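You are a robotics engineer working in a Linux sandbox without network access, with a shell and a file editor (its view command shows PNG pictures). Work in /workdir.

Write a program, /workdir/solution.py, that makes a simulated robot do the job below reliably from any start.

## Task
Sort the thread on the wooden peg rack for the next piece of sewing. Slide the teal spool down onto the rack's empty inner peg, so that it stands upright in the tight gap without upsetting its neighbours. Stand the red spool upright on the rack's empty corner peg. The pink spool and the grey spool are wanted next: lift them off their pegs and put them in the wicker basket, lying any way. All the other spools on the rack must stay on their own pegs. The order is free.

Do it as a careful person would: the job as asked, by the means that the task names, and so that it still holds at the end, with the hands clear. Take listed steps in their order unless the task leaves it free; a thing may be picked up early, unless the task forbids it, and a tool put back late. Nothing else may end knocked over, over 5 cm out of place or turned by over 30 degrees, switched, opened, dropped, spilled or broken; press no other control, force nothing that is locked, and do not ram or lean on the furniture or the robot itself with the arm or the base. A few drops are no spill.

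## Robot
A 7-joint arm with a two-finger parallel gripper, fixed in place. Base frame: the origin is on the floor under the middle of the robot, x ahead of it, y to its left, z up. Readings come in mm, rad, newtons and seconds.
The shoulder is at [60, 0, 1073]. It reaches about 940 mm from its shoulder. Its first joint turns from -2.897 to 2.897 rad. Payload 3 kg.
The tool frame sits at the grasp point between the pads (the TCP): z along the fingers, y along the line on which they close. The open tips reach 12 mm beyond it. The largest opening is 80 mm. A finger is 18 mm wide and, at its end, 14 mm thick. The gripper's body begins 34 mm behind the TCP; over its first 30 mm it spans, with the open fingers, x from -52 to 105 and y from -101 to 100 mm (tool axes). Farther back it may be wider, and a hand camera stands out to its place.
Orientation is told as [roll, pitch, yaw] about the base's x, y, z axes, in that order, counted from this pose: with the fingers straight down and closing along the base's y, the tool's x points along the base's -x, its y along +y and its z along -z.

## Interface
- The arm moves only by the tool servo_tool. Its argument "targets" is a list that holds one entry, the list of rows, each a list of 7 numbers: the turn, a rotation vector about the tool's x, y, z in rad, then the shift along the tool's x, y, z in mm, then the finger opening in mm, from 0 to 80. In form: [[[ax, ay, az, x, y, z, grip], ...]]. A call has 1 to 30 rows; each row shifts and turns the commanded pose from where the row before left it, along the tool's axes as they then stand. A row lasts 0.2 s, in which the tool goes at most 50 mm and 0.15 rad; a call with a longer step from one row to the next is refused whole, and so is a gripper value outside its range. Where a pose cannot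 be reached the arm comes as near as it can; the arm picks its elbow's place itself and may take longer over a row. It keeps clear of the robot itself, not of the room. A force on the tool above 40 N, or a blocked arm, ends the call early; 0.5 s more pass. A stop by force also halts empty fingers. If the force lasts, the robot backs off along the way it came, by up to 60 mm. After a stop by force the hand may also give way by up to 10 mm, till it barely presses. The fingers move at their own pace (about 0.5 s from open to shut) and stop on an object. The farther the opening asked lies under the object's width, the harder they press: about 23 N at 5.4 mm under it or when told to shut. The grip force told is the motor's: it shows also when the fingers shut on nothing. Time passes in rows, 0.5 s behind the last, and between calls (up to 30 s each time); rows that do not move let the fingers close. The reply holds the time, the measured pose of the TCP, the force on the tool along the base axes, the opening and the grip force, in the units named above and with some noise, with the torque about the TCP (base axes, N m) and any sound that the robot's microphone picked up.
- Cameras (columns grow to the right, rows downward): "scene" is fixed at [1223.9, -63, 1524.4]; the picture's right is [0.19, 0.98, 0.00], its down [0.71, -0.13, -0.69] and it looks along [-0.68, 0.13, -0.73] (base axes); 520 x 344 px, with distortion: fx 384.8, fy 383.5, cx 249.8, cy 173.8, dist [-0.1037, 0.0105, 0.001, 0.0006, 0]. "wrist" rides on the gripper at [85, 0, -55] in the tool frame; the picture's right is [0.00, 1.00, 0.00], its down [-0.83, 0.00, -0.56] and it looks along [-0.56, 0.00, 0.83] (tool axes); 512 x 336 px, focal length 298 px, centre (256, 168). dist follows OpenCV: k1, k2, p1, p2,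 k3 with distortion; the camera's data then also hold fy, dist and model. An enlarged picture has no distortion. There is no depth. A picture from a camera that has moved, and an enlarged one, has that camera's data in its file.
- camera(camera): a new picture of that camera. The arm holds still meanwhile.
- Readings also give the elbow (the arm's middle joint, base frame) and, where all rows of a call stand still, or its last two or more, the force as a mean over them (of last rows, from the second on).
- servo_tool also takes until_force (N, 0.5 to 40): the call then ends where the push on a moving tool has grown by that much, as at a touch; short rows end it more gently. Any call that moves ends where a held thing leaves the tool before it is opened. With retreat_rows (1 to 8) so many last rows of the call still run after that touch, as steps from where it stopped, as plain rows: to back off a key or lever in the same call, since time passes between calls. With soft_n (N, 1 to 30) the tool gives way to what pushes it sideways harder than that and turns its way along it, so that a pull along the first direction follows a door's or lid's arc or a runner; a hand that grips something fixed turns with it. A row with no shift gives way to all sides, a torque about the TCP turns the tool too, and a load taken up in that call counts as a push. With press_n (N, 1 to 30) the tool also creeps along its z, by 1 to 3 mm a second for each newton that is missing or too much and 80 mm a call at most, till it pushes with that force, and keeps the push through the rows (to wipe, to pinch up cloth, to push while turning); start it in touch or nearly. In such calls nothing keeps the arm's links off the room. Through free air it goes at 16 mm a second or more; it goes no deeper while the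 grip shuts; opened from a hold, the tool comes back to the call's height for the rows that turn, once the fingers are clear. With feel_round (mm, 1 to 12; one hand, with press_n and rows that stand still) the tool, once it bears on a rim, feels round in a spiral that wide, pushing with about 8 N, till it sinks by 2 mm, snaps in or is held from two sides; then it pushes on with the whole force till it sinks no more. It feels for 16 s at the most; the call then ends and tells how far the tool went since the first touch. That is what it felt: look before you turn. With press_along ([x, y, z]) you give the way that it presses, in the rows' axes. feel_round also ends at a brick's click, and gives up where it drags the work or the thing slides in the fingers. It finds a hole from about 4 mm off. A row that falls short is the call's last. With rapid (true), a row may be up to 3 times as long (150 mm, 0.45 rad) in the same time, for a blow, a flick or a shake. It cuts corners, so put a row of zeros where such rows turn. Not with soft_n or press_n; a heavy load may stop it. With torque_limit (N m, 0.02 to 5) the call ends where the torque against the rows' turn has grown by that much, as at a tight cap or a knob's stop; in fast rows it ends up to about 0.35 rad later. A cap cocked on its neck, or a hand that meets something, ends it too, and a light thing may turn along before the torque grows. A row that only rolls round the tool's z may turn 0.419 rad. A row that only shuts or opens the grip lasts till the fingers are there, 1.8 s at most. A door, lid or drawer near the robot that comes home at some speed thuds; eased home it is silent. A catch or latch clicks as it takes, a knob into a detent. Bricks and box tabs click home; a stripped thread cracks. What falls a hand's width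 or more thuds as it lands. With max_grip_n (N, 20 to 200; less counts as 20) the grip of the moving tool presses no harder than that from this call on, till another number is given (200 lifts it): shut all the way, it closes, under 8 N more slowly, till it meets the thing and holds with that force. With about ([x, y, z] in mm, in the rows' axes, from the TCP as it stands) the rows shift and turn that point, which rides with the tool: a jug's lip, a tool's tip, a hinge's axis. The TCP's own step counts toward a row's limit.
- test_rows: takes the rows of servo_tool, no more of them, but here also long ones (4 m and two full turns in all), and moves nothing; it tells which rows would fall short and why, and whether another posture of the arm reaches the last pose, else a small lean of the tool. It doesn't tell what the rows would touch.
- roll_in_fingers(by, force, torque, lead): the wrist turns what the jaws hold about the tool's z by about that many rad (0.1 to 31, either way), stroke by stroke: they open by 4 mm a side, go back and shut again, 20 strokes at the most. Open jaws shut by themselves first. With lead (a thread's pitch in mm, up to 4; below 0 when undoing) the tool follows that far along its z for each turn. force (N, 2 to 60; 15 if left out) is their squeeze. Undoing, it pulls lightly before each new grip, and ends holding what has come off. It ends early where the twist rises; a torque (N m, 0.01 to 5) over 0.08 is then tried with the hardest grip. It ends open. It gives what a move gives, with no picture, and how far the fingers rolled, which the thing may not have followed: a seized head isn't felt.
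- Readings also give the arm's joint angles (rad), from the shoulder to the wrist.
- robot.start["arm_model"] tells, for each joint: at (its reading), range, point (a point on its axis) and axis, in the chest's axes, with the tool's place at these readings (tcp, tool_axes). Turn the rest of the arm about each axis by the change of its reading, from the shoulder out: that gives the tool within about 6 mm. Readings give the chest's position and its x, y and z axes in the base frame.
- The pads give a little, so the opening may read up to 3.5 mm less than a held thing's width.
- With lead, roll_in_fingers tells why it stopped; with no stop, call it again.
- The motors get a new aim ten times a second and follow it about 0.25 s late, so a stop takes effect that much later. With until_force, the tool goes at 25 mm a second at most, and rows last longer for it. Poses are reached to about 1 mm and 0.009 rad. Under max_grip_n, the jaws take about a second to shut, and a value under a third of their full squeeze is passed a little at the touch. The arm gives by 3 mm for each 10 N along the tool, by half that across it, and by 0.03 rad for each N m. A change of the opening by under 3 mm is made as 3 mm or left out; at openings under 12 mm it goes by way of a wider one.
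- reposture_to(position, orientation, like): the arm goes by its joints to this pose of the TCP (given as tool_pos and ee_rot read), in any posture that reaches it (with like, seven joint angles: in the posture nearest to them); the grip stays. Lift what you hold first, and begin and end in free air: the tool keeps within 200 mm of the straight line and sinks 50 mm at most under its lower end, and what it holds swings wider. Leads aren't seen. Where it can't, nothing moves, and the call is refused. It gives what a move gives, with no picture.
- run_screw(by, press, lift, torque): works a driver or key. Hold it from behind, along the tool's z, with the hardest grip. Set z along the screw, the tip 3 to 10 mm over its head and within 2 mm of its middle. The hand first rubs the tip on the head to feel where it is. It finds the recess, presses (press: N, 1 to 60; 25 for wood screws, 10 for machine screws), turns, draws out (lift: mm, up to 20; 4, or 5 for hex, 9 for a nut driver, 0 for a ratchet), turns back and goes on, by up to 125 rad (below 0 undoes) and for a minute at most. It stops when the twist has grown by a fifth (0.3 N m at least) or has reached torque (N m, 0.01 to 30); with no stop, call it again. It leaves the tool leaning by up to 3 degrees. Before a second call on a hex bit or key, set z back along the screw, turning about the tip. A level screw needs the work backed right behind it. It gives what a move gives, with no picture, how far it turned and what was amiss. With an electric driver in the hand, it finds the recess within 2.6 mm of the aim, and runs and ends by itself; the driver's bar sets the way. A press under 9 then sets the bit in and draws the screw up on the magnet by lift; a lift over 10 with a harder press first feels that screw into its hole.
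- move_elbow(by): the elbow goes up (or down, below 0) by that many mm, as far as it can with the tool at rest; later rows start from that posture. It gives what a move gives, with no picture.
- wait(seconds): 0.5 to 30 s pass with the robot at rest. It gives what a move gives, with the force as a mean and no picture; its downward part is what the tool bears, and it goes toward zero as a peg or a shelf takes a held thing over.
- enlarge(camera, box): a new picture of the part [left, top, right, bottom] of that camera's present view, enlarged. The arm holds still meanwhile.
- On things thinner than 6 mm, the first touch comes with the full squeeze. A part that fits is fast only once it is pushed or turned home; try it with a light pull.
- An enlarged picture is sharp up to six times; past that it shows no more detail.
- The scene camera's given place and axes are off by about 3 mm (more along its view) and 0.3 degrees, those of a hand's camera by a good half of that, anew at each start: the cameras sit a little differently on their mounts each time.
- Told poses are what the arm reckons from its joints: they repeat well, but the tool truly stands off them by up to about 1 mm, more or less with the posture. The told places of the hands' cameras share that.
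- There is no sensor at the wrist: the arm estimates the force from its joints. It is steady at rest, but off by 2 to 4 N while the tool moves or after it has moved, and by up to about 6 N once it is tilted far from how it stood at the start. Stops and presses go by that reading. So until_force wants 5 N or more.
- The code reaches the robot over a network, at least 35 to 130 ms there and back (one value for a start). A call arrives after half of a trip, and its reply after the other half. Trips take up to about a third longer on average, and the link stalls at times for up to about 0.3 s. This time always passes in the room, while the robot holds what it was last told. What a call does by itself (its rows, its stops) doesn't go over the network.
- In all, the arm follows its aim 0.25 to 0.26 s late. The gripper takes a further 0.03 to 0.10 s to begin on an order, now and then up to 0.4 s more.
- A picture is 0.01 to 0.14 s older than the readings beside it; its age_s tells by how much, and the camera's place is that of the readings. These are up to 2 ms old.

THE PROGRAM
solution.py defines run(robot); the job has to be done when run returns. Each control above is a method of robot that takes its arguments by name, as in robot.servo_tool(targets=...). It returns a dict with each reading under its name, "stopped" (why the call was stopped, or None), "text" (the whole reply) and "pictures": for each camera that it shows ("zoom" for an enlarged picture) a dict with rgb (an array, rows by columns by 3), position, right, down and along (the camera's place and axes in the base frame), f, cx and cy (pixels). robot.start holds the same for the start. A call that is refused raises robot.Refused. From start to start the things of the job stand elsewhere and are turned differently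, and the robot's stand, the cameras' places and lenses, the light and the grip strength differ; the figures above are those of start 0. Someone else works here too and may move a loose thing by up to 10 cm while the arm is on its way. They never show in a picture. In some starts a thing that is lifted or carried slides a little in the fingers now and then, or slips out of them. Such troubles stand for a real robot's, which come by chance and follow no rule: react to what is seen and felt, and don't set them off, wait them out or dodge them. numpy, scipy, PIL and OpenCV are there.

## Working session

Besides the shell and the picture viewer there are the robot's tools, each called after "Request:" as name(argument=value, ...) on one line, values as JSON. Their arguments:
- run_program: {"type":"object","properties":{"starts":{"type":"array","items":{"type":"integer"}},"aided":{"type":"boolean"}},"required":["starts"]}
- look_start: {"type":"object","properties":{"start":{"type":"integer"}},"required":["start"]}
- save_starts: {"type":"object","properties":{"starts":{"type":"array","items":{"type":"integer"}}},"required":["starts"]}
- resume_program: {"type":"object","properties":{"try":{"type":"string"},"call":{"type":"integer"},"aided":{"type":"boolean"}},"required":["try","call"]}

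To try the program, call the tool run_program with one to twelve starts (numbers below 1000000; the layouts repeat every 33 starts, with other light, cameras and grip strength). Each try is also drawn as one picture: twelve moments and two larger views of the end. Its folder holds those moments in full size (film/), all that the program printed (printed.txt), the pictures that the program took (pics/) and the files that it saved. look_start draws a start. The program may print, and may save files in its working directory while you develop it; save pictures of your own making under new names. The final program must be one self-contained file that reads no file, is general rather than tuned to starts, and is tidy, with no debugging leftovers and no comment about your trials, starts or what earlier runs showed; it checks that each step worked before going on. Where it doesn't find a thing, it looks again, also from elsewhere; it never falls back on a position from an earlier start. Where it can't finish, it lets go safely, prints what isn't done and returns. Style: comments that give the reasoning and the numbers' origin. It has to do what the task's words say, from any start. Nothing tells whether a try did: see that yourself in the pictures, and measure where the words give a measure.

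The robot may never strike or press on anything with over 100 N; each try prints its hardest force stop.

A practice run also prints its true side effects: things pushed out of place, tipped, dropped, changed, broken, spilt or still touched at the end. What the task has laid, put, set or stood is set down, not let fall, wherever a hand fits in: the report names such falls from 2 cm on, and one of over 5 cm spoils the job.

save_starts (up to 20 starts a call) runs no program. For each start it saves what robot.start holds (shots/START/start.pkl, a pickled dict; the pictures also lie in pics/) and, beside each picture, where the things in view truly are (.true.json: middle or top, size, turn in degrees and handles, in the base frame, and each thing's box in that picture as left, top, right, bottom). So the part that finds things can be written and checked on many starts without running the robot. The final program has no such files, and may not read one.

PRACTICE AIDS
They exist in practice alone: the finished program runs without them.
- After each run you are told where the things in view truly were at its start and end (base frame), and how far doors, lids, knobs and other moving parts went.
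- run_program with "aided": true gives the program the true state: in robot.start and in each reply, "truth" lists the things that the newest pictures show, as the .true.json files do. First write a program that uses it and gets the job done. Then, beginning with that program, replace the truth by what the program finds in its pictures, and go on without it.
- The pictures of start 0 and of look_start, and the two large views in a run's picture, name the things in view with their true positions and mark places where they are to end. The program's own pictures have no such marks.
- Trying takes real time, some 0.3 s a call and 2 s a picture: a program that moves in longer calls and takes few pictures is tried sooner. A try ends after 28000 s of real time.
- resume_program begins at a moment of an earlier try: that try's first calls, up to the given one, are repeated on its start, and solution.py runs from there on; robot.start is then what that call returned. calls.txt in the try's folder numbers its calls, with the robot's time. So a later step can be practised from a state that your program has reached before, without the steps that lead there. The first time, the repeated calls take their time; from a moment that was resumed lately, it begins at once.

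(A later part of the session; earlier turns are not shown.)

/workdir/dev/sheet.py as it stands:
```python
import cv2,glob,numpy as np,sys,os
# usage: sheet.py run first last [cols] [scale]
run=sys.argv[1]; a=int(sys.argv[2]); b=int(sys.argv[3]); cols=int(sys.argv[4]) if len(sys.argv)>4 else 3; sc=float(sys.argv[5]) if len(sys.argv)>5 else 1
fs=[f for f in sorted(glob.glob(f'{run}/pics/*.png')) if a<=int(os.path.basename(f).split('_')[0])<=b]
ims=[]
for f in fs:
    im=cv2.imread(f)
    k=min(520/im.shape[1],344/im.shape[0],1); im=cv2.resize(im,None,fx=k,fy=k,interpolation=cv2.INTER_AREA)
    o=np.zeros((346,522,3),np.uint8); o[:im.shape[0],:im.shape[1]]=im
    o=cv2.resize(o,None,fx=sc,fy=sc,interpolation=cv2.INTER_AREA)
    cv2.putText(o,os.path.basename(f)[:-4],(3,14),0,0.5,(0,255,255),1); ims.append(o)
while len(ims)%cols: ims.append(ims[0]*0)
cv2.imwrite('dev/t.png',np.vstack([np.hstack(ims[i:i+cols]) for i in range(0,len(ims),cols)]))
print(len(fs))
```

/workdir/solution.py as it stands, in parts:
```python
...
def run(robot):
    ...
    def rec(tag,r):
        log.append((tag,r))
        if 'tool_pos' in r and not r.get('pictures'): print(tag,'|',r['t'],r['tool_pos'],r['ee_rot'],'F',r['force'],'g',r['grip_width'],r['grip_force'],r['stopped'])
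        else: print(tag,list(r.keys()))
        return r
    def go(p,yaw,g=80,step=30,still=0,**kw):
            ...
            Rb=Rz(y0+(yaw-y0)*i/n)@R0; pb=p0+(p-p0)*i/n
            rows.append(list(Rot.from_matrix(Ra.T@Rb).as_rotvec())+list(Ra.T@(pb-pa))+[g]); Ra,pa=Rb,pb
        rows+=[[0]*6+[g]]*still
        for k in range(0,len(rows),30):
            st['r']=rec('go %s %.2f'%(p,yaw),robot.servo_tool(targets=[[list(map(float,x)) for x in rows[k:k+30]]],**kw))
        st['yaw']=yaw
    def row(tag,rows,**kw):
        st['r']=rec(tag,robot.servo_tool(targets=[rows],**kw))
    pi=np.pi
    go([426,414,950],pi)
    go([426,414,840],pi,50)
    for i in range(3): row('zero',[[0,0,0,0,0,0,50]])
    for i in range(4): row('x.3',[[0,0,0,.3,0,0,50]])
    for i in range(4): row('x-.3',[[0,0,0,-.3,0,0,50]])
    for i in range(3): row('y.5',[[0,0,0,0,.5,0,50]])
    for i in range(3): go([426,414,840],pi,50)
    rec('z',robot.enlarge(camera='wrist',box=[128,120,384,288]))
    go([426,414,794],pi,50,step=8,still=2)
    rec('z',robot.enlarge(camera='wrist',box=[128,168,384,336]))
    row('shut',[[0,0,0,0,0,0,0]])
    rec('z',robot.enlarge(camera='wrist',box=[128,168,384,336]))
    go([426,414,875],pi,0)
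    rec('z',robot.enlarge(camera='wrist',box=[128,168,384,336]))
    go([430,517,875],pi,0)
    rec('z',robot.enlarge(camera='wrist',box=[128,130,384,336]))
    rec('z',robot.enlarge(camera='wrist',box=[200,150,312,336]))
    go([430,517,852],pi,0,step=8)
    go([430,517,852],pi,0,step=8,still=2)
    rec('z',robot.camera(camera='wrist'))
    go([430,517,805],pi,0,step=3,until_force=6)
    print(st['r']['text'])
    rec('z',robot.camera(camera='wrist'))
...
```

Request:
run_program(starts=[3], aided=true)

```text
start 3: the program ran to its end; ended at 35 s after 36 calls; force stops 0; side effects: thread rack is still touched; picture: runs/005_start3/film.png
truly, at the start (base frame, mm): thread spool middle [426.0, 414.0, 774.0], turned -6.0 degrees; front free rack peg top [430.0, 517.0, 764.0], turned 0.0 degrees; thread spool middle [365.0, 425.0, 774.0], turned -13.0 degrees; back free rack peg top [310.0, 563.0, 764.0], turned 0.0 degrees; thread spool middle [310.0, 517.0, 788.0], turned -120.0 degrees; sewing basket middle [20.0, 480.0, 800.0], turned 0.0 degrees; thread spool middle [510.0, 517.0, 788.0], turned 80.0 degrees; thread spool middle [390.0, 517.0, 788.0], turned -40.0 degrees; thread spool middle [470.0, 517.0, 788.0], turned 40.0 degrees; thread spool middle [40.0, 465.0, 782.0], turned -43.0 degrees; thread spool middle [350.0, 517.0, 788.0], turned -80.0 degrees; thread spool middle [350.0, 563.0, 788.0], turned 40.0 degrees; thread spool middle [-30.0, 492.0, 782.0], turned -90.0 degrees; thread spool middle [390.0, 563.0, 788.0], turned 80.0 degrees; tailors chalk middle [134.0, 658.0, 753.0], turned 25.0 degrees; thread spool middle [430.0, 563.0, 788.0], turned 120.0 degrees
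truly, at the end (base frame, mm): thread spool middle [425.0, 414.0, 774.0], turned -14.0 degrees; thread spool middle [365.0, 425.0, 774.0], turned -13.0 degrees; back free rack peg top [310.0, 563.0, 764.0], turned 0.0 degrees; thread spool middle [310.0, 517.0, 788.0], turned -120.0 degrees; sewing basket middle [20.0, 480.0, 800.0], turned 0.0 degrees; thread spool middle [510.0, 517.0, 788.0], turned 80.0 degrees; thread spool middle [390.0, 517.0, 788.0], turned -40.0 degrees; thread spool middle [470.0, 517.0, 788.0], turned 40.0 degrees; thread spool middle [430.0, 563.0, 788.0], turned 120.0 degrees; thread rack middle [410.0, 540.0, 776.0], turned 0.0 degrees; thread spool middle [470.0, 563.0, 788.0], turned 160.0 degrees; thread spool middle [390.0, 563.0, 788.0], turned 80.0 degrees; thread spool middle [350.0, 517.0, 788.0], turned -80.0 degrees; thread spool middle [510.0, 563.0, 788.0], turned -160.0 degrees; thread spool middle [350.0, 563.0, 788.0], turned 40.0 degrees; button middle [405.0, 640.0, 752.0], turned 60.0 degrees
0.6] g 49.9 0.0 None
go [426. 414. 840.] 3.14 | 21.1 [426.0, 413.8, 840.9] [0.003, 0.005, -3.14] F [1.3, -1.1, -0.8] g 49.9 0.1 None
z ['stopped', 'text', '2.00 times; it has an f, cx and cy of its own', 'truth', 'pictures']
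go [426. 414. 794.] 3.14 | 23.4 [425.8, 413.9, 794.1] [0.002, -0.009, -3.14] F [1.1, -1.6, -0.1] g 49.9 0.1 None
z ['stopped', 'text', '2.00 times; it has an f, cx and cy of its own', 'truth', 'pictures']
shut | 24.9 [425.8, 413.9, 794.1] [0.002, -0.009, -3.14] F [1.0, -1.4, 0.0] g 23.2 21.8 None
z ['stopped', 'text', '2.00 times; it has an f, cx and cy of its own', 'truth', 'pictures']
go [426. 414. 875.] 3.14 | 26.2 [424.9, 413.7, 873.5] [-0.002, 0.005, -3.142] F [1.9, 0.6, -2.1] g 0.0 16.2 stopped in row 3: the held thing left the tool; the commanded pose is now the measured one
z ['stopped', 'text', '2.00 times; it has an f, cx and cy of its own', 'truth', 'pictures']
go [430. 517. 875.] 3.14 | 27.7 [429.6, 517.7, 875.1] [0.002, 0.003, -3.14] F [1.9, -0.4, -0.5] g 0.0 16.0 None
z ['stopped', 'text', '1.63 times; it has an f, cx and cy of its own', 'truth', 'pictures']
z ['stopped', 'text', '1.81 times; it has an f, cx and cy of its own', 'truth', 'pictures']
go [430. 517. 852.] 3.14 | 29.1 [430.5, 516.9, 852.0] [0.003, -0.002, -3.142] F [-0.1, 0.1, -1.7] g 0.0 16.4 None
go [430. 517. 852.] 3.14 | 30.3 [429.7, 516.5, 851.8] [-0.003, -0.002, -3.142] F [0.5, -0.8, -1.1] g 0.0 16.2 None
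z ['stopped', 'text', 'taken', 'truth', 'pictures']
go [430. 517. 805.] 3.14 | 34.1 [430.0, 516.7, 813.8] [-0.003, -0.002, -3.142] F [1.2, 0.2, 2.2] g 0.0 17.0 stopped in row 16: the force on the tool changed by as much as was asked; the commanded pose now lies on the row's line, as far along as the tool got
t: 34.1
tool_pos: [430.0, 516.7, 813.8]
ee_rot: [-0.003, -0.002, -3.142]
force: [1.2, 0.2, 2.2]
torque: [-0.07, 0.04, 0.02]
grip_width: 0.0
grip_force: 17.0
joint angles: [1.147, 0.641, -0.206, 1.873, 0.209, 0.646, -2.328]
elbow: [180.0, 224.0, 1278.0]
joints allow a turn about the tool's z of: [4.887, -1.92]
chest position: [0.1, -0.1, 1073.0]
chest axes: [[1.0, 0.0, 0.0], [0.0, 1.0, 0.0], [0.0, 0.0, 1.0]]
stopped in row 16: the force on the tool changed by as much as was asked; the commanded pose now lies on the row's line, as far along as the tool got
z ['stopped', 'text', 'taken', 'truth', 'pictures']
still | 35.4 [430.0, 516.7, 813.8] [-0.003, -0.002, -3.142] F [1.2, 0.3, 2.0] g 0.0 15.7 None
z ['stopped', 'text', 'taken', 'truth', 'pictures']
```

```bash
cd /workdir; cut -c1-200 runs/005_start3/printed.txt | head -20; python3 dev/sheet.py runs/005_start3 1 32 3
```

```text
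go [426. 414. 950.] 3.14 | 5.9 [426.5, 414.1, 951.9] [-0.002, -0.001, -3.14] F [0.1, 1.0, -1.2] g 80.0 0.1 None
go [426. 414. 840.] 3.14 | 7.3 [425.4, 414.1, 839.1] [-0.002, -0.001, -3.14] F [0.2, 0.3, -0.4] g 49.9 0.0 None
zero | 8.1 [425.2, 414.2, 839.4] [-0.002, -0.001, -3.14] F [0.2, 0.0, -0.1] g 49.9 0.1 None
zero | 8.9 [425.2, 414.2, 839.5] [-0.002, -0.001, -3.14] F [0.1, 0.0, -0.4] g 49.9 0.1 None
zero | 9.7 [425.2, 414.2, 839.4] [-0.002, -0.001, -3.14] F [0.2, 0.0, -0.3] g 49.9 0.0 None
x.3 | 10.4 [425.2, 414.2, 839.5] [-0.002, -0.001, -3.14] F [0.1, 0.1, -0.1] g 49.9 0.0 None
x.3 | 11.2 [426.1, 413.3, 839.2] [-0.002, -0.001, -3.14] F [1.4, 1.0, -0.1] g 49.9 0.1 None
x.3 | 12.0 [427.0, 413.9, 839.4] [-0.002, -0.001, -3.14] F [1.0, 0.1, -1.4] g 49.9 0.1 None
x.3 | 12.8 [426.9, 413.9, 839.4] [-0.002, -0.001, -3.14] F [1.1, 0.1, -1.6] g 49.9 0.1 None
x-.3 | 13.6 [426.9, 413.9, 839.4] [-0.002, -0.001, -3.14] F [1.2, 0.2, -1.6] g 49.9 0.0 None
x-.3 | 14.5 [426.9, 413.9, 839.4] [-0.002, -0.001, -3.14] F [0.9, 0.2, -1.6] g 49.9 0.0 None
x-.3 | 15.3 [425.9, 413.3, 839.0] [-0.002, -0.001, -3.14] F [1.6, 0.3, -0.5] g 49.9 0.1 None
x-.3 | 16.1 [426.0, 413.4, 839.1] [-0.002, -0.001, -3.14] F [1.4, 0.0, -0.6] g 49.9 0.1 None
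y.5 | 16.9 [425.9, 413.4, 839.1] [-0.002, -0.001, -3.14] F [1.7, 0.4, -0.5] g 49.9 0.0 None
y.5 | 17.7 [426.0, 413.4, 839.1] [-0.002, -0.001, -3.14] F [1.5, 0.0, -0.5] g 49.9 0.1 None
y.5 | 18.5 [425.1, 412.6, 839.2] [-0.002, -0.001, -3.14] F [1.3, 0.3, 0.2] g 49.9 0.1 None
go [426. 414. 840.] 3.14 | 19.5 [427.1, 413.8, 839.7] [0.003, 0.004, 3.133] F [1.0, 0.0, 0.3] g 49.9 0.1 None
go [426. 414. 840.] 3.14 | 20.3 [425.6, 414.0, 839.6] [-0.004, -0.002, -3.14] F [1.8, -0.7, -0.6] g 49.9 0.0 None
go [426. 414. 840.] 3.14 | 21.1 [426.0, 413.8, 840.9] [0.003, 0.005, -3.14] F [1.3, -1.1, -0.8] g 49.9 0.1 None
z ['stopped', 'text', '2.00 times; it has an f, cx and cy of its own', 'truth', 'pictures']
5
```

View /workdir/dev/t.png

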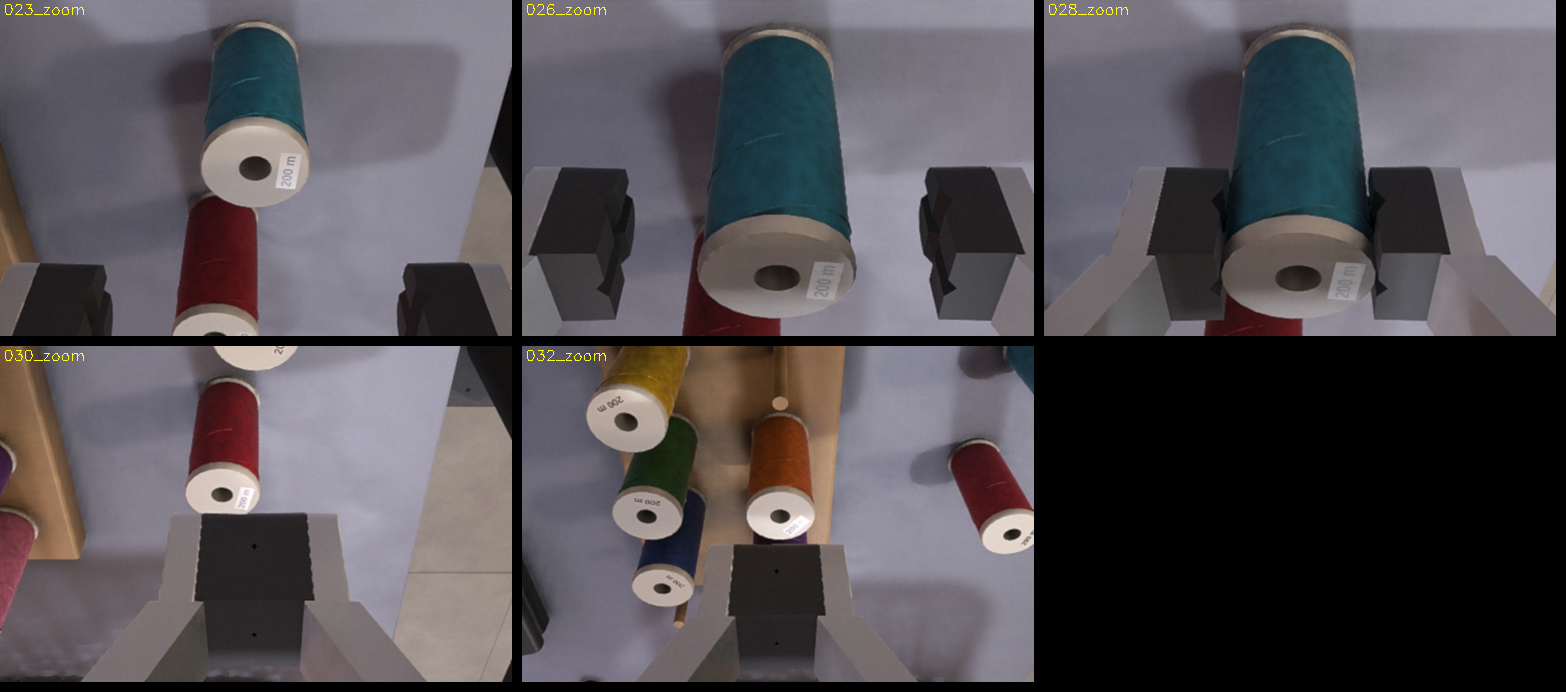

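```bash
cd /workdir; python3 - <<'E'
s=open('solution.py').read()
i=s.index("    pi=np.pi")
open('dev/head.py','w').write(s[:i])
s=s[:i]+'''    pi=np.pi
    go([426,414,950],pi)
    go([426,414,860],pi,50)
    for ax,d,n in ((3,.2,20),(3,-.2,10),(4,.2,20),(5,.5,10),(0,.0015,12),(1,.0015,12),(2,.002,8)):
        for i in range(n):
            r=[0,0,0,0,0,0,50]; r[ax]=d; row('ax%d %g'%(ax,d),[r])
    for k in range(3):
        go([426,414,840],pi,50)
        go([426,414,794],pi,50,step=8,still=2)
        row('shut',[[0,0,0,0,0,0,0]])
        for i in range(8): row('up',[[0,0,0,0,0,-4,0]])
        rec('z',robot.enlarge(camera='wrist',box=[128,168,384,336]))
        row('down',[[0,0,0,0,0,4,0]]*9,until_force=6)
        row('open',[[0,0,0,0,0,0,50]])
    pickle.dump(log,open('log.pkl','wb'))
'''
open('solution.py','w').write(s)
E
```

```text
(no output)
```

Request:
run_program(starts=[3], aided=true)

```text
start 3: the program ran to its end; ended at 124 s after 136 calls; force stops 0; side effects: none; picture: runs/006_start3/film.png
truly, at the start (base frame, mm): thread spool middle [426.0, 414.0, 774.0], turned -6.0 degrees; front free rack peg top [430.0, 517.0, 764.0], turned 0.0 degrees; thread spool middle [365.0, 425.0, 774.0], turned -13.0 degrees; back free rack peg top [310.0, 563.0, 764.0], turned 0.0 degrees; thread spool middle [310.0, 517.0, 788.0], turned -120.0 degrees; sewing basket middle [20.0, 480.0, 800.0], turned 0.0 degrees; thread spool middle [510.0, 517.0, 788.0], turned 80.0 degrees; thread spool middle [390.0, 517.0, 788.0], turned -40.0 degrees; thread spool middle [470.0, 517.0, 788.0], turned 40.0 degrees; thread spool middle [40.0, 465.0, 782.0], turned -43.0 degrees; thread spool middle [350.0, 517.0, 788.0], turned -80.0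 degrees; thread spool middle [350.0, 563.0, 788.0], turned 40.0 degrees; thread spool middle [-30.0, 492.0, 782.0], turned -90.0 degrees; thread spool middle [390.0, 563.0, 788.0], turned 80.0 degrees; tailors chalk middle [134.0, 658.0, 753.0], turned 25.0 degrees; thread spool middle [430.0, 563.0, 788.0], turned 120.0 degrees
truly, at the end (base frame, mm): thread spool middle [426.0, 414.0, 774.0], turned -31.0 degrees; front free rack peg top [430.0, 517.0, 764.0], turned 0.0 degrees; thread spool middle [365.0, 425.0, 774.0], turned -13.0 degrees; back free rack peg top [310.0, 563.0, 764.0], turned 0.0 degrees; thread spool middle [310.0, 517.0, 788.0], turned -120.0 degrees; sewing basket middle [20.0, 480.0, 800.0], turned 0.0 degrees; thread spool middle [510.0, 517.0, 788.0], turned 80.0 degrees; thread spool middle [390.0, 517.0, 788.0], turned -40.0 degrees; thread spool middle [470.0, 517.0, 788.0], turned 40.0 degrees; thread spool middle [350.0, 517.0, 788.0], turned -80.0 degrees; thread rack middle [410.0, 540.0, 776.0], turned 0.0 degrees; thread spool middle [430.0, 563.0, 788.0], turned 120.0 degrees; thread spool middle [390.0, 563.0, 788.0], turned 80.0 degrees; thread spool middle [470.0, 563.0, 788.0], turned 160.0 degrees; thread spool middle [350.0, 563.0, 788.0], turned 40.0 degrees; thread spool middle [510.0, 563.0, 788.0], turned -160.0 degrees
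02, 0.002, -3.135] F [1.4, 1.4, -3.0] g 22.9 21.7 None
up | 101.7 [425.7, 415.0, 806.8] [-0.002, 0.002, -3.135] F [1.6, 0.3, -2.0] g 22.9 22.6 None
up | 102.4 [425.2, 414.6, 810.2] [-0.002, 0.002, -3.135] F [1.3, 0.3, -2.0] g 22.9 22.0 None
up | 103.2 [425.2, 414.6, 814.9] [-0.002, 0.002, -3.135] F [-0.5, 0.9, -1.9] g 22.9 21.7 None
up | 104.0 [425.2, 414.5, 819.0] [-0.002, 0.002, -3.135] F [1.1, 1.0, -1.4] g 22.9 21.6 None
up | 104.8 [425.0, 414.5, 821.9] [0.0, 0.0, -3.135] F [0.2, 0.2, -1.6] g 22.9 22.5 None
up | 105.6 [425.3, 414.5, 826.5] [-0.002, 0.002, -3.135] F [2.0, 0.5, -3.1] g 22.9 22.4 None
z ['stopped', 'text', '2.00 times; it has an f, cx and cy of its own', 'truth', 'pictures']
down | 108.3 [425.4, 415.2, 795.1] [-0.002, 0.002, -3.135] F [0.7, 0.1, -0.1] g 22.9 22.0 stopped in row 9: the force on the tool changed by as much as was asked; the commanded pose now lies on the row's line, as far along as the tool got
open | 109.2 [425.4, 415.1, 795.0] [-0.002, 0.002, -3.135] F [1.2, 0.3, -1.2] g 49.9 0.0 None
go [426. 414. 840.] 3.14 | 110.2 [426.2, 413.6, 839.4] [0.0, 0.002, 3.14] F [0.6, 0.4, -3.5] g 49.9 0.2 None
go [426. 414. 794.] 3.14 | 112.4 [426.3, 413.9, 794.3] [-0.001, 0.002, 3.14] F [-0.8, -1.2, -0.3] g 49.9 0.0 None
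shut | 113.6 [426.3, 413.9, 794.5] [-0.001, 0.002, 3.14] F [-0.4, -0.6, -0.3] g 22.9 22.3 None
up | 114.4 [426.0, 413.7, 798.1] [-0.001, 0.002, 3.14] F [1.8, 0.0, -1.2] g 22.9 21.7 None
up | 115.2 [426.1, 413.8, 802.0] [-0.001, 0.002, 3.14] F [1.2, 0.7, -1.9] g 22.9 22.2 None
up | 116.0 [426.1, 413.7, 806.0] [-0.001, 0.002, 3.14] F [0.7, 2.1, -0.9] g 22.9 21.9 None
up | 116.8 [426.1, 413.7, 809.9] [-0.001, 0.002, 3.14] F [0.5, 1.5, -0.9] g 22.9 21.7 None
up | 117.6 [426.0, 413.8, 814.4] [-0.001, 0.002, 3.14] F [1.0, 0.3, -2.5] g 22.9 22.1 None
up | 118.4 [426.0, 413.8, 818.7] [-0.001, 0.002, 3.14] F [0.0, 0.5, -2.5] g 22.9 22.0 None
up | 119.2 [425.8, 414.1, 821.9] [-0.001, 0.002, 3.14] F [0.5, 0.6, -1.5] g 22.9 21.9 None
up | 120.0 [426.1, 413.8, 826.0] [-0.001, 0.002, 3.14] F [0.0, 1.4, -2.1] g 22.9 22.2 None
z ['stopped', 'text', '2.00 times; it has an f, cx and cy of its own', 'truth', 'pictures']
down | 122.6 [426.1, 413.7, 794.5] [-0.001, 0.002, 3.14] F [1.0, 1.0, 0.2] g 22.9 21.7 stopped in row 9: the force on the tool changed by as much as was asked; the commanded pose now lies on the row's line, as far along as the tool got
open | 123.6 [426.1, 413.7, 794.5] [-0.001, 0.002, 3.14] F [0.9, 1.2, -0.6] g 49.9 0.0 None
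```

```bash
cd /workdir; python3 - <<'E'
import pickle
L=pickle.load(open('runs/006_start3/log.pkl','rb'))
last=None;line=''
for tag,r in L[:108]:
    if 'tool_pos' not in r: continue
    if tag!=last: print(); print(tag); last=tag
    p=r['tool_pos']; e=r['ee_rot']
    if tag[:3] in('ax0','ax1','ax2'): print('(%.1f %.1f %.1f; %d %d %d)'%(p[0]-426,p[1]-414,p[2]-860,e[0]*1e3,e[1]*1e3,(e[2]%6.2832-3.1416)*1e3),end=' ')
    elif tag[:2]=='ax': print('(%.1f %.1f %.1f)'%(p[0]-426,p[1]-414,p[2]-860),end=' ')
    else: print(p,e,r['grip_width'],r['stopped'])
E
```

```text
go [426. 414. 950.] 3.14
[426.5, 414.1, 951.9] [-0.002, -0.001, -3.14] 80.0 None

go [426. 414. 860.] 3.14
[426.1, 413.9, 859.7] [-0.002, -0.001, -3.14] 49.9 None

ax3 0.2
(-0.2 -0.2 -0.3) (-0.2 -0.2 -0.3) (-0.3 -0.2 -0.3) (-0.2 -0.2 -0.3) (0.8 0.4 -0.5) (0.7 0.3 -0.5) (1.4 -0.3 -0.6) (1.4 -0.2 -0.6) (1.4 -0.2 -0.6) (1.4 -0.2 -0.6) (1.4 -0.2 -0.6) (2.1 0.4 -0.5) (2.1 0.4 -0.4) (2.1 0.4 -0.5) (2.9 -0.7 -0.4) (2.9 -0.6 -0.3) (2.9 -0.6 -0.4) (3.7 0.1 -0.5) (3.7 0.1 -0.3) (3.7 0.1 -0.3) 
ax3 -0.2
(3.7 0.1 -0.4) (3.7 0.1 -0.3) (3.7 0.1 -0.3) (2.9 -0.4 -0.4) (2.9 -0.4 -0.6) (2.9 -0.4 -0.5) (2.9 -0.4 -0.5) (2.1 0.4 -0.3) (2.1 0.4 -0.3) (1.6 -0.1 -0.4) 
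ax4 0.2
(1.8 -0.1 -0.6) (1.8 -0.1 -0.6) (1.8 -0.1 -0.6) (1.8 -0.1 -0.6) (1.7 -1.4 -0.3) (1.7 -1.4 -0.4) (1.7 -1.3 -0.4) (1.7 -1.4 -0.4) (1.7 -1.3 -0.4) (1.7 -1.3 -0.4) (2.4 -2.1 -0.7) (2.4 -2.0 -0.7) (1.9 -2.4 -0.8) (1.9 -2.5 -0.9) (2.0 -2.5 -0.8) (1.9 -2.5 -0.8) (1.9 -2.5 -0.8) (1.7 -4.0 -0.7) (1.7 -3.9 -0.8) (1.7 -3.9 -0.7) 
ax5 0.5
(1.6 -3.9 -1.7) (1.7 -3.9 -1.6) (1.6 -4.0 -2.6) (1.6 -4.0 -2.5) (1.6 -3.9 -3.6) (1.6 -3.9 -3.4) (1.7 -4.3 -4.7) (1.8 -4.3 -4.5) (1.6 -4.1 -5.7) (1.6 -4.1 -5.5) 
ax0 0.0015
(1.6 -4.1 -5.5; -2 -1 1) (1.6 -4.1 -5.5; -2 -1 1) (1.6 -4.1 -5.5; -2 -1 1) (1.6 -4.1 -5.5; -2 -1 1) (1.6 -4.1 -5.5; -2 -1 1) (1.6 -4.1 -5.5; -2 -1 1) (1.4 -3.8 -5.6; -10 0 1) (1.4 -3.9 -5.6; -10 0 1) (1.4 -3.9 -5.6; -10 0 1) (1.4 -3.9 -5.6; -10 0 1) (1.4 -3.9 -5.6; -10 0 1) (1.6 -4.1 -5.4; -23 2 1) 
ax1 0.0015
(1.4 -4.1 -5.7; -23 2 1) (1.4 -4.1 -5.6; -23 2 1) (1.2 -3.8 -5.6; -16 7 1) (1.4 -4.0 -5.6; -16 7 1) (1.4 -4.0 -5.6; -16 7 1) (1.3 -3.9 -5.6; -16 7 1) (1.4 -4.0 -5.6; -16 7 1) (1.2 -3.9 -5.5; -21 14 1) (1.3 -4.0 -5.6; -21 14 1) (1.3 -4.0 -5.6; -21 14 1) (1.3 -4.0 -5.6; -21 14 1) (1.2 -3.9 -5.6; -14 19 1) 
ax2 0.002
(1.2 -3.9 -5.6; -14 19 1) (1.2 -3.9 -5.5; -14 19 -6) (1.2 -3.9 -5.6; -14 19 -6) (1.2 -3.9 -5.5; -14 19 -6) (1.2 -3.9 -5.6; -14 19 -6) (1.3 -3.9 -5.5; -14 19 -17) (1.2 -3.9 -5.5; -14 19 -15) (1.2 -3.9 -5.5; -14 19 -15) 
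go [426. 414. 840.] 3.14
[426.7, 414.4, 839.5] [0.0, 0.0, 3.14] 49.9 None

go [426. 414. 794.] 3.14
[425.9, 413.5, 794.0] [0.0, 0.0, 3.14] 49.9 None

shut
[425.9, 413.6, 794.0] [-0.002, 0.0, 3.14] 23.2 None

up
[425.8, 413.5, 798.1] [0.0, 0.0, 3.14] 23.2 None
[425.6, 413.4, 802.6] [-0.002, 0.0, 3.14] 23.2 None
[425.6, 413.6, 806.0] [-0.002, 0.0, 3.14] 23.2 None
[425.9, 413.8, 809.9] [-0.002, 0.0, 3.14] 23.2 None
[425.9, 413.4, 813.9] [-0.002, 0.0, 3.14] 23.2 None
[425.6, 413.5, 818.4] [-0.002, 0.0, 3.14] 23.2 None
[425.7, 413.5, 822.3] [0.0, 0.0, 3.14] 23.2 None
[426.1, 413.1, 826.6] [-0.002, 0.0, 3.14] 23.2 None

down
[426.4, 413.5, 794.0] [-0.002, 0.0, 3.14] 22.9 stopped in row 9: the force on the tool changed by as much as was asked; the commanded pose now lies on the row's line, as far along as the tool got

open
[426.3, 413.4, 793.9] [-0.002, 0.0, 3.14] 49.9 None
```

```bash
cd /workdir; cat > dev/vis.py <<'E'
import numpy as np, cv2
from scipy.spatial.transform import Rotation
from scipy.optimize import least_squares
from scipy import ndimage
SPOOL_R, SPOOL_H, BORE_R = 12.0, 48.0, 3.5

class View:
    def __init__(self, pic):
        self.rgb = np.asarray(pic["rgb"], np.float32)
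        self.grey = self.rgb.min(axis=2) * 0.5 + self.rgb.mean(axis=2) * 0.5
        self.pos = np.array(pic["position"], float)
        axes = np.array([pic["right"], pic["down"], pic["along"]], float).T
        u, _, vt = np.linalg.svd(axes)
        self.axes = u @ vt
        self.f = np.array([pic["f"], pic.get("fy", pic["f"])], float)
        self.c = np.array([pic["cx"], pic["cy"]], float) - 0.5
        dist = pic.get("dist")
        self.dist = None if dist is None else np.array(dist, float)
        self.size = np.array(self.rgb.shape[1::-1])

    def project(self, points):
        q = (np.asarray(points, float) - self.pos) @ self.axes
        depth = q[..., 2]
        x, y = q[..., 0] / np.maximum(depth, 1e-3), q[..., 1] / np.maximum(depth, 1e-3)
        if self.dist is not None:
            k1, k2, p1, p2, k3 = self.dist
            r2 = np.minimum(x * x + y * y, 1.5)
            g = 1 + r2 * (k1 + r2 * (k2 + r2 * k3))
            x, y = (x * g + 2 * p1 * x * y + p2 * (r2 + 2 * x * x), y * g + p1 * (r2 + 2 * y * y) + 2 * p2 * x * y)
        return np.stack([x, y], -1) * self.f + self.c

    def rays(self, pixels):
        n = (np.asarray(pixels, float).reshape(-1, 2) - self.c) / self.f
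        if self.dist is not None:
            n = cv2.undistortPoints(n[:, None], np.eye(3), self.dist)[:, 0]
        return np.c_[n, np.ones(len(n))] @ self.axes.T

    def on_plane(self, pixels, z):
        d = self.rays(pixels)
        return self.pos + d * ((z - self.pos[2]) / np.minimum(d[:, 2], -0.05))[:, None]

    def sees(self, points, margin=0):
        uv = self.project(points)
        return np.all((uv >= margin) & (uv <= self.size - 1 - margin), axis=-1)

    def sample(self, points, image=None):
        image = self.grey if image is None else image
        uv = np.clip(self.project(points), -9, 9999).astype(np.float32)
        shape = uv.shape[:-1]
        uv = uv.reshape(-1, shape[-1], 2)
        out = cv2.remap(image, uv[..., 0], uv[..., 1], cv2.INTER_LINEAR, borderMode=cv2.BORDER_CONSTANT, borderValue=(np.nan,) * 4)
        return out.reshape(shape + image.shape[2:])

def ring_kernel(r0, r1, step):
    n = int(np.ceil(17 / step))
    r = np.hypot(*np.mgrid[-n:n + 1, -n:n + 1]) * step
    k = (np.clip((r1 - r) / step + .5, 0, 1) * np.clip((r - r0) / step + .5, 0, 1)).astype(np.float32)
    return k / k.sum()

def plan_grid(view, z, step, reach=1050):
    w, h = view.size
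    edge = [(u, v) for u in np.linspace(0, w - 1, 5) for v in np.linspace(0, h - 1, 5)]
    xy = np.clip(view.on_plane(edge, z)[:, :2], -reach, reach)
    xs, ys = (np.arange(lo, hi + step, step) for lo, hi in zip(xy.min(0), xy.max(0)))
    return np.stack([*np.meshgrid(xs, ys), np.full((len(ys), len(xs)), z)], -1)

def fit_circle(xy, centre, radius, scale):
    p = np.array([*centre, radius], float)
    w = np.ones(len(xy))
    for _ in range(8):
        d = xy - p[:2]
        r = np.maximum(np.hypot(*d.T), 1e-6)
        J = np.c_[d / r[:, None], np.ones(len(xy))]
        res = r - p[2]
        p += np.linalg.solve(J.T @ (J * w[:, None]) + 1e-6 * np.eye(3), J.T @ (w * res))
        res = np.hypot(*(xy - p[:2]).T) - p[2]
        w = 1 / (1 + (res / scale) ** 2) ** 2
    return p, np.mean(np.abs(res) < 2 * scale)

def peak_along(profiles, offsets):
    g = np.nan_to_num(profiles, nan=-1e9)
    i = np.clip(g.argmax(1), 1, g.shape[1] - 2)
    a, b, c = (g[np.arange(len(g)), i + k] for k in (-1, 0, 1))
    frac = np.clip(0.5 * (a - c) / np.minimum(a - 2 * b + c, -1e-6), -1, 1)
    return offsets[i] + frac * (offsets[1] - offsets[0]), np.where(np.minimum(a, c) > -1e8, b, 0)

def measure_end(view, xy, z):
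    ang = np.linspace(0, 2 * np.pi, 48, endpoint=False)
    dirs = np.c_[np.cos(ang), np.sin(ang)]
    px = np.linalg.norm(np.r_[xy, z] - view.pos) / view.f[0]
    radii = np.arange(0.0, 17.0, 0.1)
    centre = np.array(xy, float)
    for _ in range(3):
        pts = centre + dirs[:, None] * radii[None, :, None]
        prof = view.sample(np.concatenate([pts, np.full(pts.shape[:2] + (1,), z)], -1))
        if np.isnan(prof[:, radii < 6]).any():
            return None
        slope = ndimage.gaussian_filter1d(prof, max(0.6 * px, 0.15) / 0.1, axis=1, order=1)
        near = (radii > 1.2) & (radii < 5.8)
        r, _ = peak_along(slope[:, near], radii[near])
        start = centre
        bore, bore_fit = fit_circle(start + dirs * r[:, None], start, BORE_R, max(0.12, 0.3 * px))
        centre = bore[:2]
        if np.hypot(*(centre - xy)) > 4:
            return None
    far = (radii > 9.5) & (radii < 15.5)
    r, strength = peak_along(-slope[:, far], radii[far])
    away = dirs @ (centre - view.pos[:2]) > -0.2 * np.hypot(*(centre - view.pos[:2]))
    good = (strength > 0) & away
    if good.sum() < 6: return None
    rim = r[good] - (dirs[good] @ (centre - start))
    face = np.nanmedian(prof[:, (radii > 5.5) & (radii < 10)], axis=1)
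    white = np.median(face)
    return dict(xy=centre, bore=bore[2], bore_fit=bore_fit, rim=np.median(rim), rim_fit=np.mean(np.abs(rim - np.median(rim)) < max(.5, .6*px)),
                white=white, dark=np.mean(prof[:, radii < 2]) / white, even=np.percentile(face, 10) / white, px=px,
                pixel=view.project(np.r_[centre, z]))

def find_ends(view, z, step=1.5):
    grid = plan_grid(view, z, step)
    top = view.sample(grid)
    inside = np.isfinite(top)
    top = np.nan_to_num(top, nan=0)
    bore, face, around = (cv2.filter2D(top, -1, ring_kernel(a, b, step)) for a, b in ((-9, 2.5), (5.5, 10), (13.5, 16.5)))
    score = np.minimum(face - bore, 1.5 * (face - around)) / (face + 20) * inside
    peaks = (score == cv2.dilate(score, np.ones((9, 9)))) & (score > 0.10)
    ends = []
    for i, j in sorted(zip(*np.nonzero(peaks)), key=lambda ij: -score[ij])[:60]:
        e = measure_end(view, grid[i, j, :2], z)
        if e:
            e['score'] = score[i, j]
            ends.append(e)
    return ends
E
cat > dev/t1.py <<'E'
import sys,pickle,time; sys.path.insert(0,'dev')
from vis import *
L=pickle.load(open('runs/004_start3/log.pkl','rb'))
np.set_printoptions(precision=2,suppress=True)
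for tag,r in L:
    for n,p in r.get('pictures',{}).items():
        v=View(p); t=time.time(); E=find_ends(v,812); print(tag,n,v.pos,v.f,v.c,'%.2fs'%(time.time()-t))
        if tag=='zs' or (tag=='z' and v.f[0]>800): continue
        for e in sorted(E,key=lambda e:(round(e['xy'][1]/23),e['xy'][0]))[:12]: print('   ',e['xy'],' '.join('%s %.2f'%(k,e[k]) for k in ('bore','bore_fit','rim','rim_fit','white','dark','even','score')))
E
python3 dev/t1.py 2>&1 | cut -c1-150
```

```text
cam wrist [431.3 433.3 983.7] [297.9 297.9] [255.5 167.5] 0.30s
    [309.88 516.27] bore 3.24 bore_fit 1.00 rim 11.67 rim_fit 1.00 white 176.33 dark 0.29 even 0.93 score 0.63
    [319.07 502.03] bore 3.65 bore_fit 0.44 rim 12.61 rim_fit 0.22 white 92.12 dark 0.91 even 0.74 score 0.19
    [349.99 516.46] bore 3.26 bore_fit 1.00 rim 11.71 rim_fit 1.00 white 177.46 dark 0.29 even 0.92 score 0.62
    [354.59 500.79] bore 3.31 bore_fit 0.23 rim 12.25 rim_fit 0.11 white 71.87 dark 0.72 even 0.61 score 0.23
    [385.55 501.05] bore 3.76 bore_fit 0.35 rim 12.70 rim_fit 0.11 white 74.59 dark 0.84 even 0.72 score 0.21
    [390.19 516.62] bore 3.28 bore_fit 1.00 rim 11.83 rim_fit 0.96 white 178.57 dark 0.32 even 0.85 score 0.58
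    [404.16 516.05] bore 3.09 bore_fit 0.42 rim 12.67 rim_fit 0.23 white 71.99 dark 0.88 even 0.60 score 0.21
    [470.39 517.04] bore 3.27 bore_fit 1.00 rim 11.82 rim_fit 0.93 white 183.94 dark 0.31 even 0.93 score 0.59
    [470.85 501.06] bore 3.39 bore_fit 0.33 rim 13.47 rim_fit 0.26 white 71.89 dark 0.59 even 0.59 score 0.15
    [504.16 501.94] bore 3.15 bore_fit 0.38 rim 12.82 rim_fit 0.09 white 85.74 dark 1.03 even 0.92 score 0.16
    [510.56 517.27] bore 3.27 bore_fit 1.00 rim 11.69 rim_fit 1.00 white 183.41 dark 0.33 even 0.93 score 0.58
    [308.67 529.59] bore 2.24 bore_fit 0.67 rim 12.12 rim_fit 0.26 white 96.08 dark 0.97 even 0.96 score 0.17
zs zoom [ 606.   687.  1595.6] [978.3 978.3] [296.6  38.3] 0.31s
z zoom [431.2 433.2 983.7] [886.7 886.7] [255.5 173.5] 0.09s
zs zoom [ 606.   687.  1595.6] [978.3 978.3] [296.6  38.3] 0.30s
cam wrist [516.7 517.8 985.2] [297.9 297.9] [255.5 167.5] 0.24s
    [368.69 334.92] bore 4.30 bore_fit 0.48 rim 13.30 rim_fit 0.31 white 20.83 dark 1.04 even 0.68 score 0.40
    [433.86 421.56] bore 2.88 bore_fit 1.00 rim 10.84 rim_fit 1.00 white 190.18 dark 0.12 even 0.95 score 0.56
    [190.14 438.56] bore 3.27 bore_fit 0.50 rim 13.08 rim_fit 0.31 white 42.52 dark 0.62 even 0.74 score 0.22
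    [203.24 441.34] bore 2.99 bore_fit 0.52 rim 12.51 rim_fit 0.21 white 42.09 dark 0.60 even 0.72 score 0.21
    [215.52 443.24] bore 2.20 bore_fit 0.54 rim 11.13 rim_fit 0.38 white 55.84 dark 0.67 even 0.62 score 0.17
    [217.21 436.66] bore 3.78 bore_fit 0.58 rim 12.64 rim_fit 0.11 white 46.57 dark 0.75 even 0.69 score 0.19
    [377.25 431.57] bore 2.78 bore_fit 1.00 rim 10.79 rim_fit 1.00 white 191.12 dark 0.15 even 0.91 score 0.57
    [435.88 434.95] bore 2.96 bore_fit 0.42 rim 12.17 rim_fit 0.19 white 120.36 dark 0.48 even 0.29 score 0.21
    [182.42 449.06] bore 5.20 bore_fit 0.60 rim 12.90 rim_fit 0.38 white 43.80 dark 0.66 even 0.62 score 0.17
    [195.68 458.21] bore 3.65 bore_fit 0.65 rim 10.08 rim_fit 0.75 white 47.34 dark 0.74 even 0.67 score 0.18
    [208.54 462.61] bore 4.08 bore_fit 0.56 rim 11.20 rim_fit 0.33 white 47.75 dark 0.55 even 0.67 score 0.21
    [222.75 458.57] bore 3.07 bore_fit 0.69 rim 11.24 rim_fit 0.27 white 42.50 dark 0.73 even 0.56 score 0.20
cam wrist [515.  517.3 924.8] [297.9 297.9] [255.5 167.5] 0.22s
    [419.63 399.46] bore 3.89 bore_fit 0.17 rim 12.41 rim_fit 0.33 white 107.17 dark 0.19 even 0.15 score 0.28
    [301.24 423.63] bore 2.84 bore_fit 0.50 rim 12.55 rim_fit 0.10 white 94.65 dark 0.69 even 0.65 score 0.20
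    [302.68 410.12] bore 4.23 bore_fit 0.48 rim 11.62 rim_fit 0.11 white 98.34 dark 0.59 even 0.59 score 0.22
    [436.65 425.01] bore 2.86 bore_fit 1.00 rim 10.40 rim_fit 1.00 white 186.39 dark 0.11 even 0.98 score 0.53
    [378.24 447.58] bore 2.37 bore_fit 0.46 rim 11.69 rim_fit 0.11 white 129.65 dark 0.28 even 0.23 score 0.15
    [381.39 434.52] bore 3.20 bore_fit 0.71 rim 12.71 rim_fit 0.15 white 160.63 dark 0.27 even 0.18 score 0.52
    [388.13 446.88] bore 3.18 bore_fit 0.21 rim 11.59 rim_fit 0.19 white 130.15 dark 0.31 even 0.19 score 0.26
    [397.3  434.94] bore 2.37 bore_fit 0.29 rim 14.05 rim_fit 0.15 white 130.08 dark 0.38 even 0.22 score 0.21
    [438.92 438.53] bore 3.31 bore_fit 0.21 rim 12.59 rim_fit 0.15 white 124.27 dark 0.39 even 0.26 score 0.19
    [449.22 428.03] bore 2.78 bore_fit 0.40 rim 12.82 rim_fit 0.11 white 132.01 dark 0.70 even 0.26 score 0.15
    [300.75 507.2 ] bore 2.22 bore_fit 0.71 rim 13.86 rim_fit 0.16 white 75.29 dark 1.00 even 0.93 score 0.24
    [309.96 516.8 ] bore 2.98 bore_fit 1.00 rim 11.81 rim_fit 1.00 white 167.22 dark 0.16 even 0.95 score 0.67
z zoom [515.  517.1 924.7] [886.7 886.7] [255.5 173.5] 0.02s
z zoom [515.1 517.1 924.7] [297.9 297.9] [255.5 167.5] 0.21s
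    [420.15 399.53] bore 3.67 bore_fit 0.21 rim 11.22 rim_fit 0.14 white 107.93 dark 0.19 even 0.17 score 0.28
    [301.94 409.15] bore 3.33 bore_fit 0.48 rim 12.21 rim_fit 0.18 white 95.63 dark 0.56 even 0.59 score 0.22
    [302.42 423.11] bore 3.69 bore_fit 0.54 rim 12.64 rim_fit 0.17 white 94.45 dark 0.66 even 0.61 score 0.20
    [436.69 425.08] bore 2.87 bore_fit 1.00 rim 10.40 rim_fit 1.00 white 188.70 dark 0.12 even 0.98 score 0.53
    [377.71 446.28] bore 3.70 bore_fit 0.48 rim 12.80 rim_fit 0.07 white 127.75 dark 0.24 even 0.22 score 0.14
    [381.49 434.63] bore 3.11 bore_fit 0.73 rim 11.02 rim_fit 0.19 white 174.29 dark 0.22 even 0.16 score 0.49
    [388.3  446.81] bore 3.11 bore_fit 0.29 rim 11.05 rim_fit 0.26 white 128.65 dark 0.30 even 0.19 score 0.25
    [395.93 433.27] bore 1.28 bore_fit 0.73 rim 13.68 rim_fit 0.11 white 128.86 dark 0.49 even 0.24 score 0.20
    [439.5  438.76] bore 3.58 bore_fit 0.31 rim 13.09 rim_fit 0.19 white 124.46 dark 0.36 even 0.26 score 0.19
    [449.1  428.97] bore 2.66 bore_fit 0.38 rim 11.92 rim_fit 0.22 white 133.65 dark 0.41 even 0.25 score 0.15
    [303.17 503.99] bore 3.89 bore_fit 0.35 rim 12.77 rim_fit 0.22 white 77.69 dark 0.94 even 0.89 score 0.23
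    [309.91 516.98] bore 2.96 bore_fit 1.00 rim 11.80 rim_fit 1.00 white 164.32 dark 0.16 even 0.93 score 0.67
z zoom [515.1 517.  924.7] [500.4 500.4] [255.5 113.7] 0.12s
    [347.   443.15] bore 3.35 bore_fit 0.21 rim 12.25 rim_fit 0.24 white 32.62 dark 0.96 even 0.74 score 0.12
    [389.33 447.06] bore 3.69 bore_fit 0.08 rim 10.89 rim_fit 0.23 white 136.22 dark 0.24 even 0.19 score 0.52
    [418.25 451.49] bore 3.80 bore_fit 0.12 rim 12.94 rim_fit 0.31 white 40.93 dark 0.73 even 0.58 score 0.16
    [456.47 465.35] bore 4.08 bore_fit 0.19 rim 11.71 rim_fit 0.12 white 110.91 dark 0.61 even 0.39 score 0.15
    [347.25 502.7 ] bore 3.51 bore_fit 0.15 rim 11.08 rim_fit 0.11 white 86.17 dark 0.86 even 0.88 score 0.20
    [350.05 517.1 ] bore 3.31 bore_fit 1.00 rim 11.73 rim_fit 1.00 white 173.82 dark 0.18 even 0.97 score 0.71
    [362.4 509. ] bore 3.37 bore_fit 0.27 rim 11.56 rim_fit 0.19 white 131.57 dark 0.62 even 0.26 score 0.25
    [378.2  509.77] bore 2.93 bore_fit 0.17 rim 11.88 rim_fit 0.11 white 131.66 dark 0.33 even 0.20 score 0.21
    [390.26 517.29] bore 3.39 bore_fit 1.00 rim 11.70 rim_fit 0.85 white 170.78 dark 0.19 even 0.97 score 0.71
    [401.51 508.85] bore 2.90 bore_fit 0.15 rim 11.15 rim_fit 0.15 white 124.84 dark 0.63 even 0.33 score 0.15
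    [455.78 516.39] bore 3.36 bore_fit 0.21 rim 12.06 rim_fit 0.12 white 83.50 dark 0.56 even 0.46 score 0.24
    [347.65 531.33] bore 3.85 bore_fit 0.17 rim 12.40 rim_fit 0.33 white 87.57 dark 0.94 even 0.94 score 0.22
zs zoom [ 606.   687.  1595.6] [975.9 975.9] [294.    8.8] 0.27s
```

```bash
cd /workdir; cat > dev/arm.py <<'E'
SHOULDER = np.array([60.0, 0.0, 1073.0])
UP = np.array([0.0, 0.0, 1.0])
DOWNWARD = np.diag([-1.0, 1.0, -1.0])

def tool_axes(heading, lean):
    out = np.array([np.cos(heading), np.sin(heading), 0.0])
    x = out * np.cos(lean) + UP * np.sin(lean)
    z = out * np.sin(lean) - UP * np.cos(lean)
    return np.column_stack([x, np.cross(z, x), z])

def bearing(p):
    return np.arctan2(p[1] - SHOULDER[1], p[0] - SHOULDER[0])

def unwound(heading, p):
    return bearing(p) + (heading - bearing(p) - np.radians(45)) % (2 * np.pi) + np.radians(45)

class Arm:
    def __init__(self, robot):
        self.robot = robot
        self.read(robot.start)
        self.aim_p, self.aim_R = self.p.copy(), self.R.copy()
        self.grip = 80.0
    def read(self, reply):
        self.reply = reply
        self.p = np.array(reply["tool_pos"], float)
        self.R = Rotation.from_euler("xyz", reply["ee_rot"]).as_matrix() @ DOWNWARD
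    def send(self, poses, **options):
        rows, p, R = [], self.aim_p, self.aim_R
        for q, S in poses:
            rows.append([*Rotation.from_matrix(R.T @ S).as_rotvec().tolist(), *(R.T @ (q - p)).tolist(), float(self.grip)])
            p, R = q, S
        self.read(self.robot.servo_tool(targets=[rows], **options))
        if self.reply["stopped"]:
            p, R = self.p.copy(), self.R.copy()
        self.aim_p, self.aim_R = p, R
        r=self.reply
        print('   mv',r['t'],r['tool_pos'],np.round(self.p-poses[-1][0],1),np.round(Rotation.from_matrix(self.R@poses[-1][1].T).as_rotvec(),3),'F',r['force'],'g',r['grip_width'],r['grip_force'],r['stopped'] or '',[l for l in r['text'].split('\n') if 'sound' in l or 'heard' in l])
        return self.reply["stopped"]
    def move(self, p, heading, lean=0.0, step=30.0, **options):
        p = np.array(p, float)
        p0, R0 = self.aim_p, self.aim_R
        h0 = unwound(np.arctan2(R0[0, 1], -R0[1, 1]), p0)
        l0 = np.arctan2(R0[2, 0], -R0[2, 2])
        h1 = unwound(heading, p)
        n = int(max(np.linalg.norm(p - p0) / step, np.hypot(h1 - h0, lean - l0) / 0.12)) + 1
        poses = [(p0 + (p - p0) * t, tool_axes(h0 + (h1 - h0) * t, l0 + (lean - l0) * t)) for t in np.arange(1, n + 1) / n]
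        for i in range(0, n, 30):
            if self.send(poses[i:i + 30], **options):
                break
        return self.reply["stopped"]
    def jaws(self, width):
        self.grip = width
        self.send([(self.aim_p, self.aim_R)])
E
cat > dev/base.py <<'E'
import pickle
def run(robot):
    log=[]
    try: job(robot,log)
    finally: pickle.dump(log,open('log.pkl','wb'))
def job(robot,log):
    arm=Arm(robot)
    def shot(tag,cam='wrist',box=None):
        r=robot.camera(camera=cam) if box is None else robot.enlarge(camera=cam,box=box)
        p=list(r['pictures'].values())[0]
        log.append(dict(tag=tag,pic=p,truth=r['truth'],p=arm.p,R=arm.R,grip=arm.reply['grip_width']))
        return View(p),r['truth']
    def things(t): return t['things'] if isinstance(t,dict) else t
    T=things(robot.start['truth'])
    sp=[x for x in T if x['name']=='thread spool']
    loose=[np.array(x['centre'][:2]) for x in sp if x['centre'][2]<778]
    pink=[x for x in sp if x['centre'][2]>785][0]
    yaw=np.radians(pink['yaw']+120)
    Q=np.array([[np.cos(yaw),-np.sin(yaw)],[np.sin(yaw),np.cos(yaw)]])
    c=np.array(pink['centre'][:2])-Q@[-100,-23]
    at=lambda x,y: c+Q@[x,y]
    def nearest(t,xy,lo,hi):
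        s=[np.array(x['centre']) for x in things(t) if x['name']=='thread spool' and lo<x['centre'][2]<hi]
        return min(s,key=lambda q:np.hypot(*(q[:2]-xy)))[:2] if s else xy
    arm.move([*at(0,-90),1050],yaw-np.pi/2); shot('survey')
    arm.move([*at(0,-40),960],yaw-np.pi/2); shot('front')
    arm.move([*at(-20,0),960],yaw); shot('side')
    HB=[156,150,356,336]
    def pick(xy,top,name,width):
        for k in range(4):
            lean=np.radians(12) if np.hypot(xy[0]-60,xy[1])>775 else 0.
            arm.grip=width
            arm.move([*xy,top+100],yaw,lean); v,t=shot(name+' high'); new=nearest(t,xy,top-27,top-21)
            if np.hypot(*(new-xy))>5: print('MOVED',xy,new)
            xy=new
            arm.move([*xy,top+35],yaw,lean); v,t=shot(name+' low'); new=nearest(t,xy,top-27,top-21)
            if np.hypot(*(new-xy))>5: print('MOVED low',xy,new); xy=new; continue
            arm.move([*xy,top-4],yaw,lean,step=6,until_force=8)
            arm.jaws(0); shot(name+' gripped',box=HB)
            arm.move([*xy,890],yaw,lean,step=15); shot(name+' lifted',box=HB)
            if arm.reply['grip_width']>15: return lean
            print('LOST at lift',name); shot('lost','scene')
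        return None
    for name,xy,peg in (('teal',loose[0],at(20,-23)),('red',loose[1],at(-100,23))):
        lean=pick(xy,798,name,50)
        if lean is None: continue
        arm.move([*peg,885],yaw,lean,step=25)
        v,t=shot(name+' hover'); shot(name+' hover z',box=HB)
        if arm.reply['grip_width']<15: print('LOST carry',name); shot('lost','scene'); continue
        arm.move([*peg,852],yaw,lean,step=8); shot(name+' near',box=HB)
        arm.move([*peg,803],yaw,lean,step=3,until_force=6)
        if arm.p[2]>830 and arm.reply['grip_width']>15:
            print('MISS',name); shot(name+' miss',box=HB)
            arm.send([(arm.aim_p,arm.aim_R)]*3,press_n=6,feel_round=3,press_along=(arm.R.T@-UP).tolist()); print(arm.reply['text'].split('\n')[-2:])
            if arm.p[2]>812: arm.move([*arm.p[:2],803],yaw,lean,step=3,until_force=6)
        shot(name+' down',box=HB)
        arm.jaws(32); arm.move([*arm.p[:2],890],yaw,lean,step=15); shot(name+' after')
    for name,xy,spot in (('pink',at(-100,-23),(25,38)),('grey',at(100,-23),(-30,-40))):
        if pick(xy,812,name,32) is None: continue
        arm.move([*xy,940],yaw)
        v,t=shot(name+' scene','scene')
        b=[x for x in things(t) if x['name']=='sewing basket'][0]
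        by=yaw+(np.radians(b['yaw'])-yaw+np.pi/2)%np.pi-np.pi/2
        B=np.array([[np.cos(by),-np.sin(by)],[np.sin(by),np.cos(by)]])
        q=np.array(b['centre'][:2])+B@spot; h=by-np.pi/2*np.sign(spot[1])
        arm.move([*q,1050],h); shot(name+' basket high')
        arm.move([*q,940],h); shot(name+' basket'); shot(name+' basket z',box=HB)
        if arm.reply['grip_width']<15: print('LOST carry',name); shot('lost','scene'); continue
        arm.move([*q,875],h)
        arm.move([*q,795],h,step=5,until_force=6); shot(name+' down',box=HB)
        arm.jaws(34); arm.move([*q,940],h,step=15); shot(name+' after')
    shot('end','scene')
E
cat dev/vis.py dev/arm.py dev/base.py > solution.py
```

```text
(no output)
```

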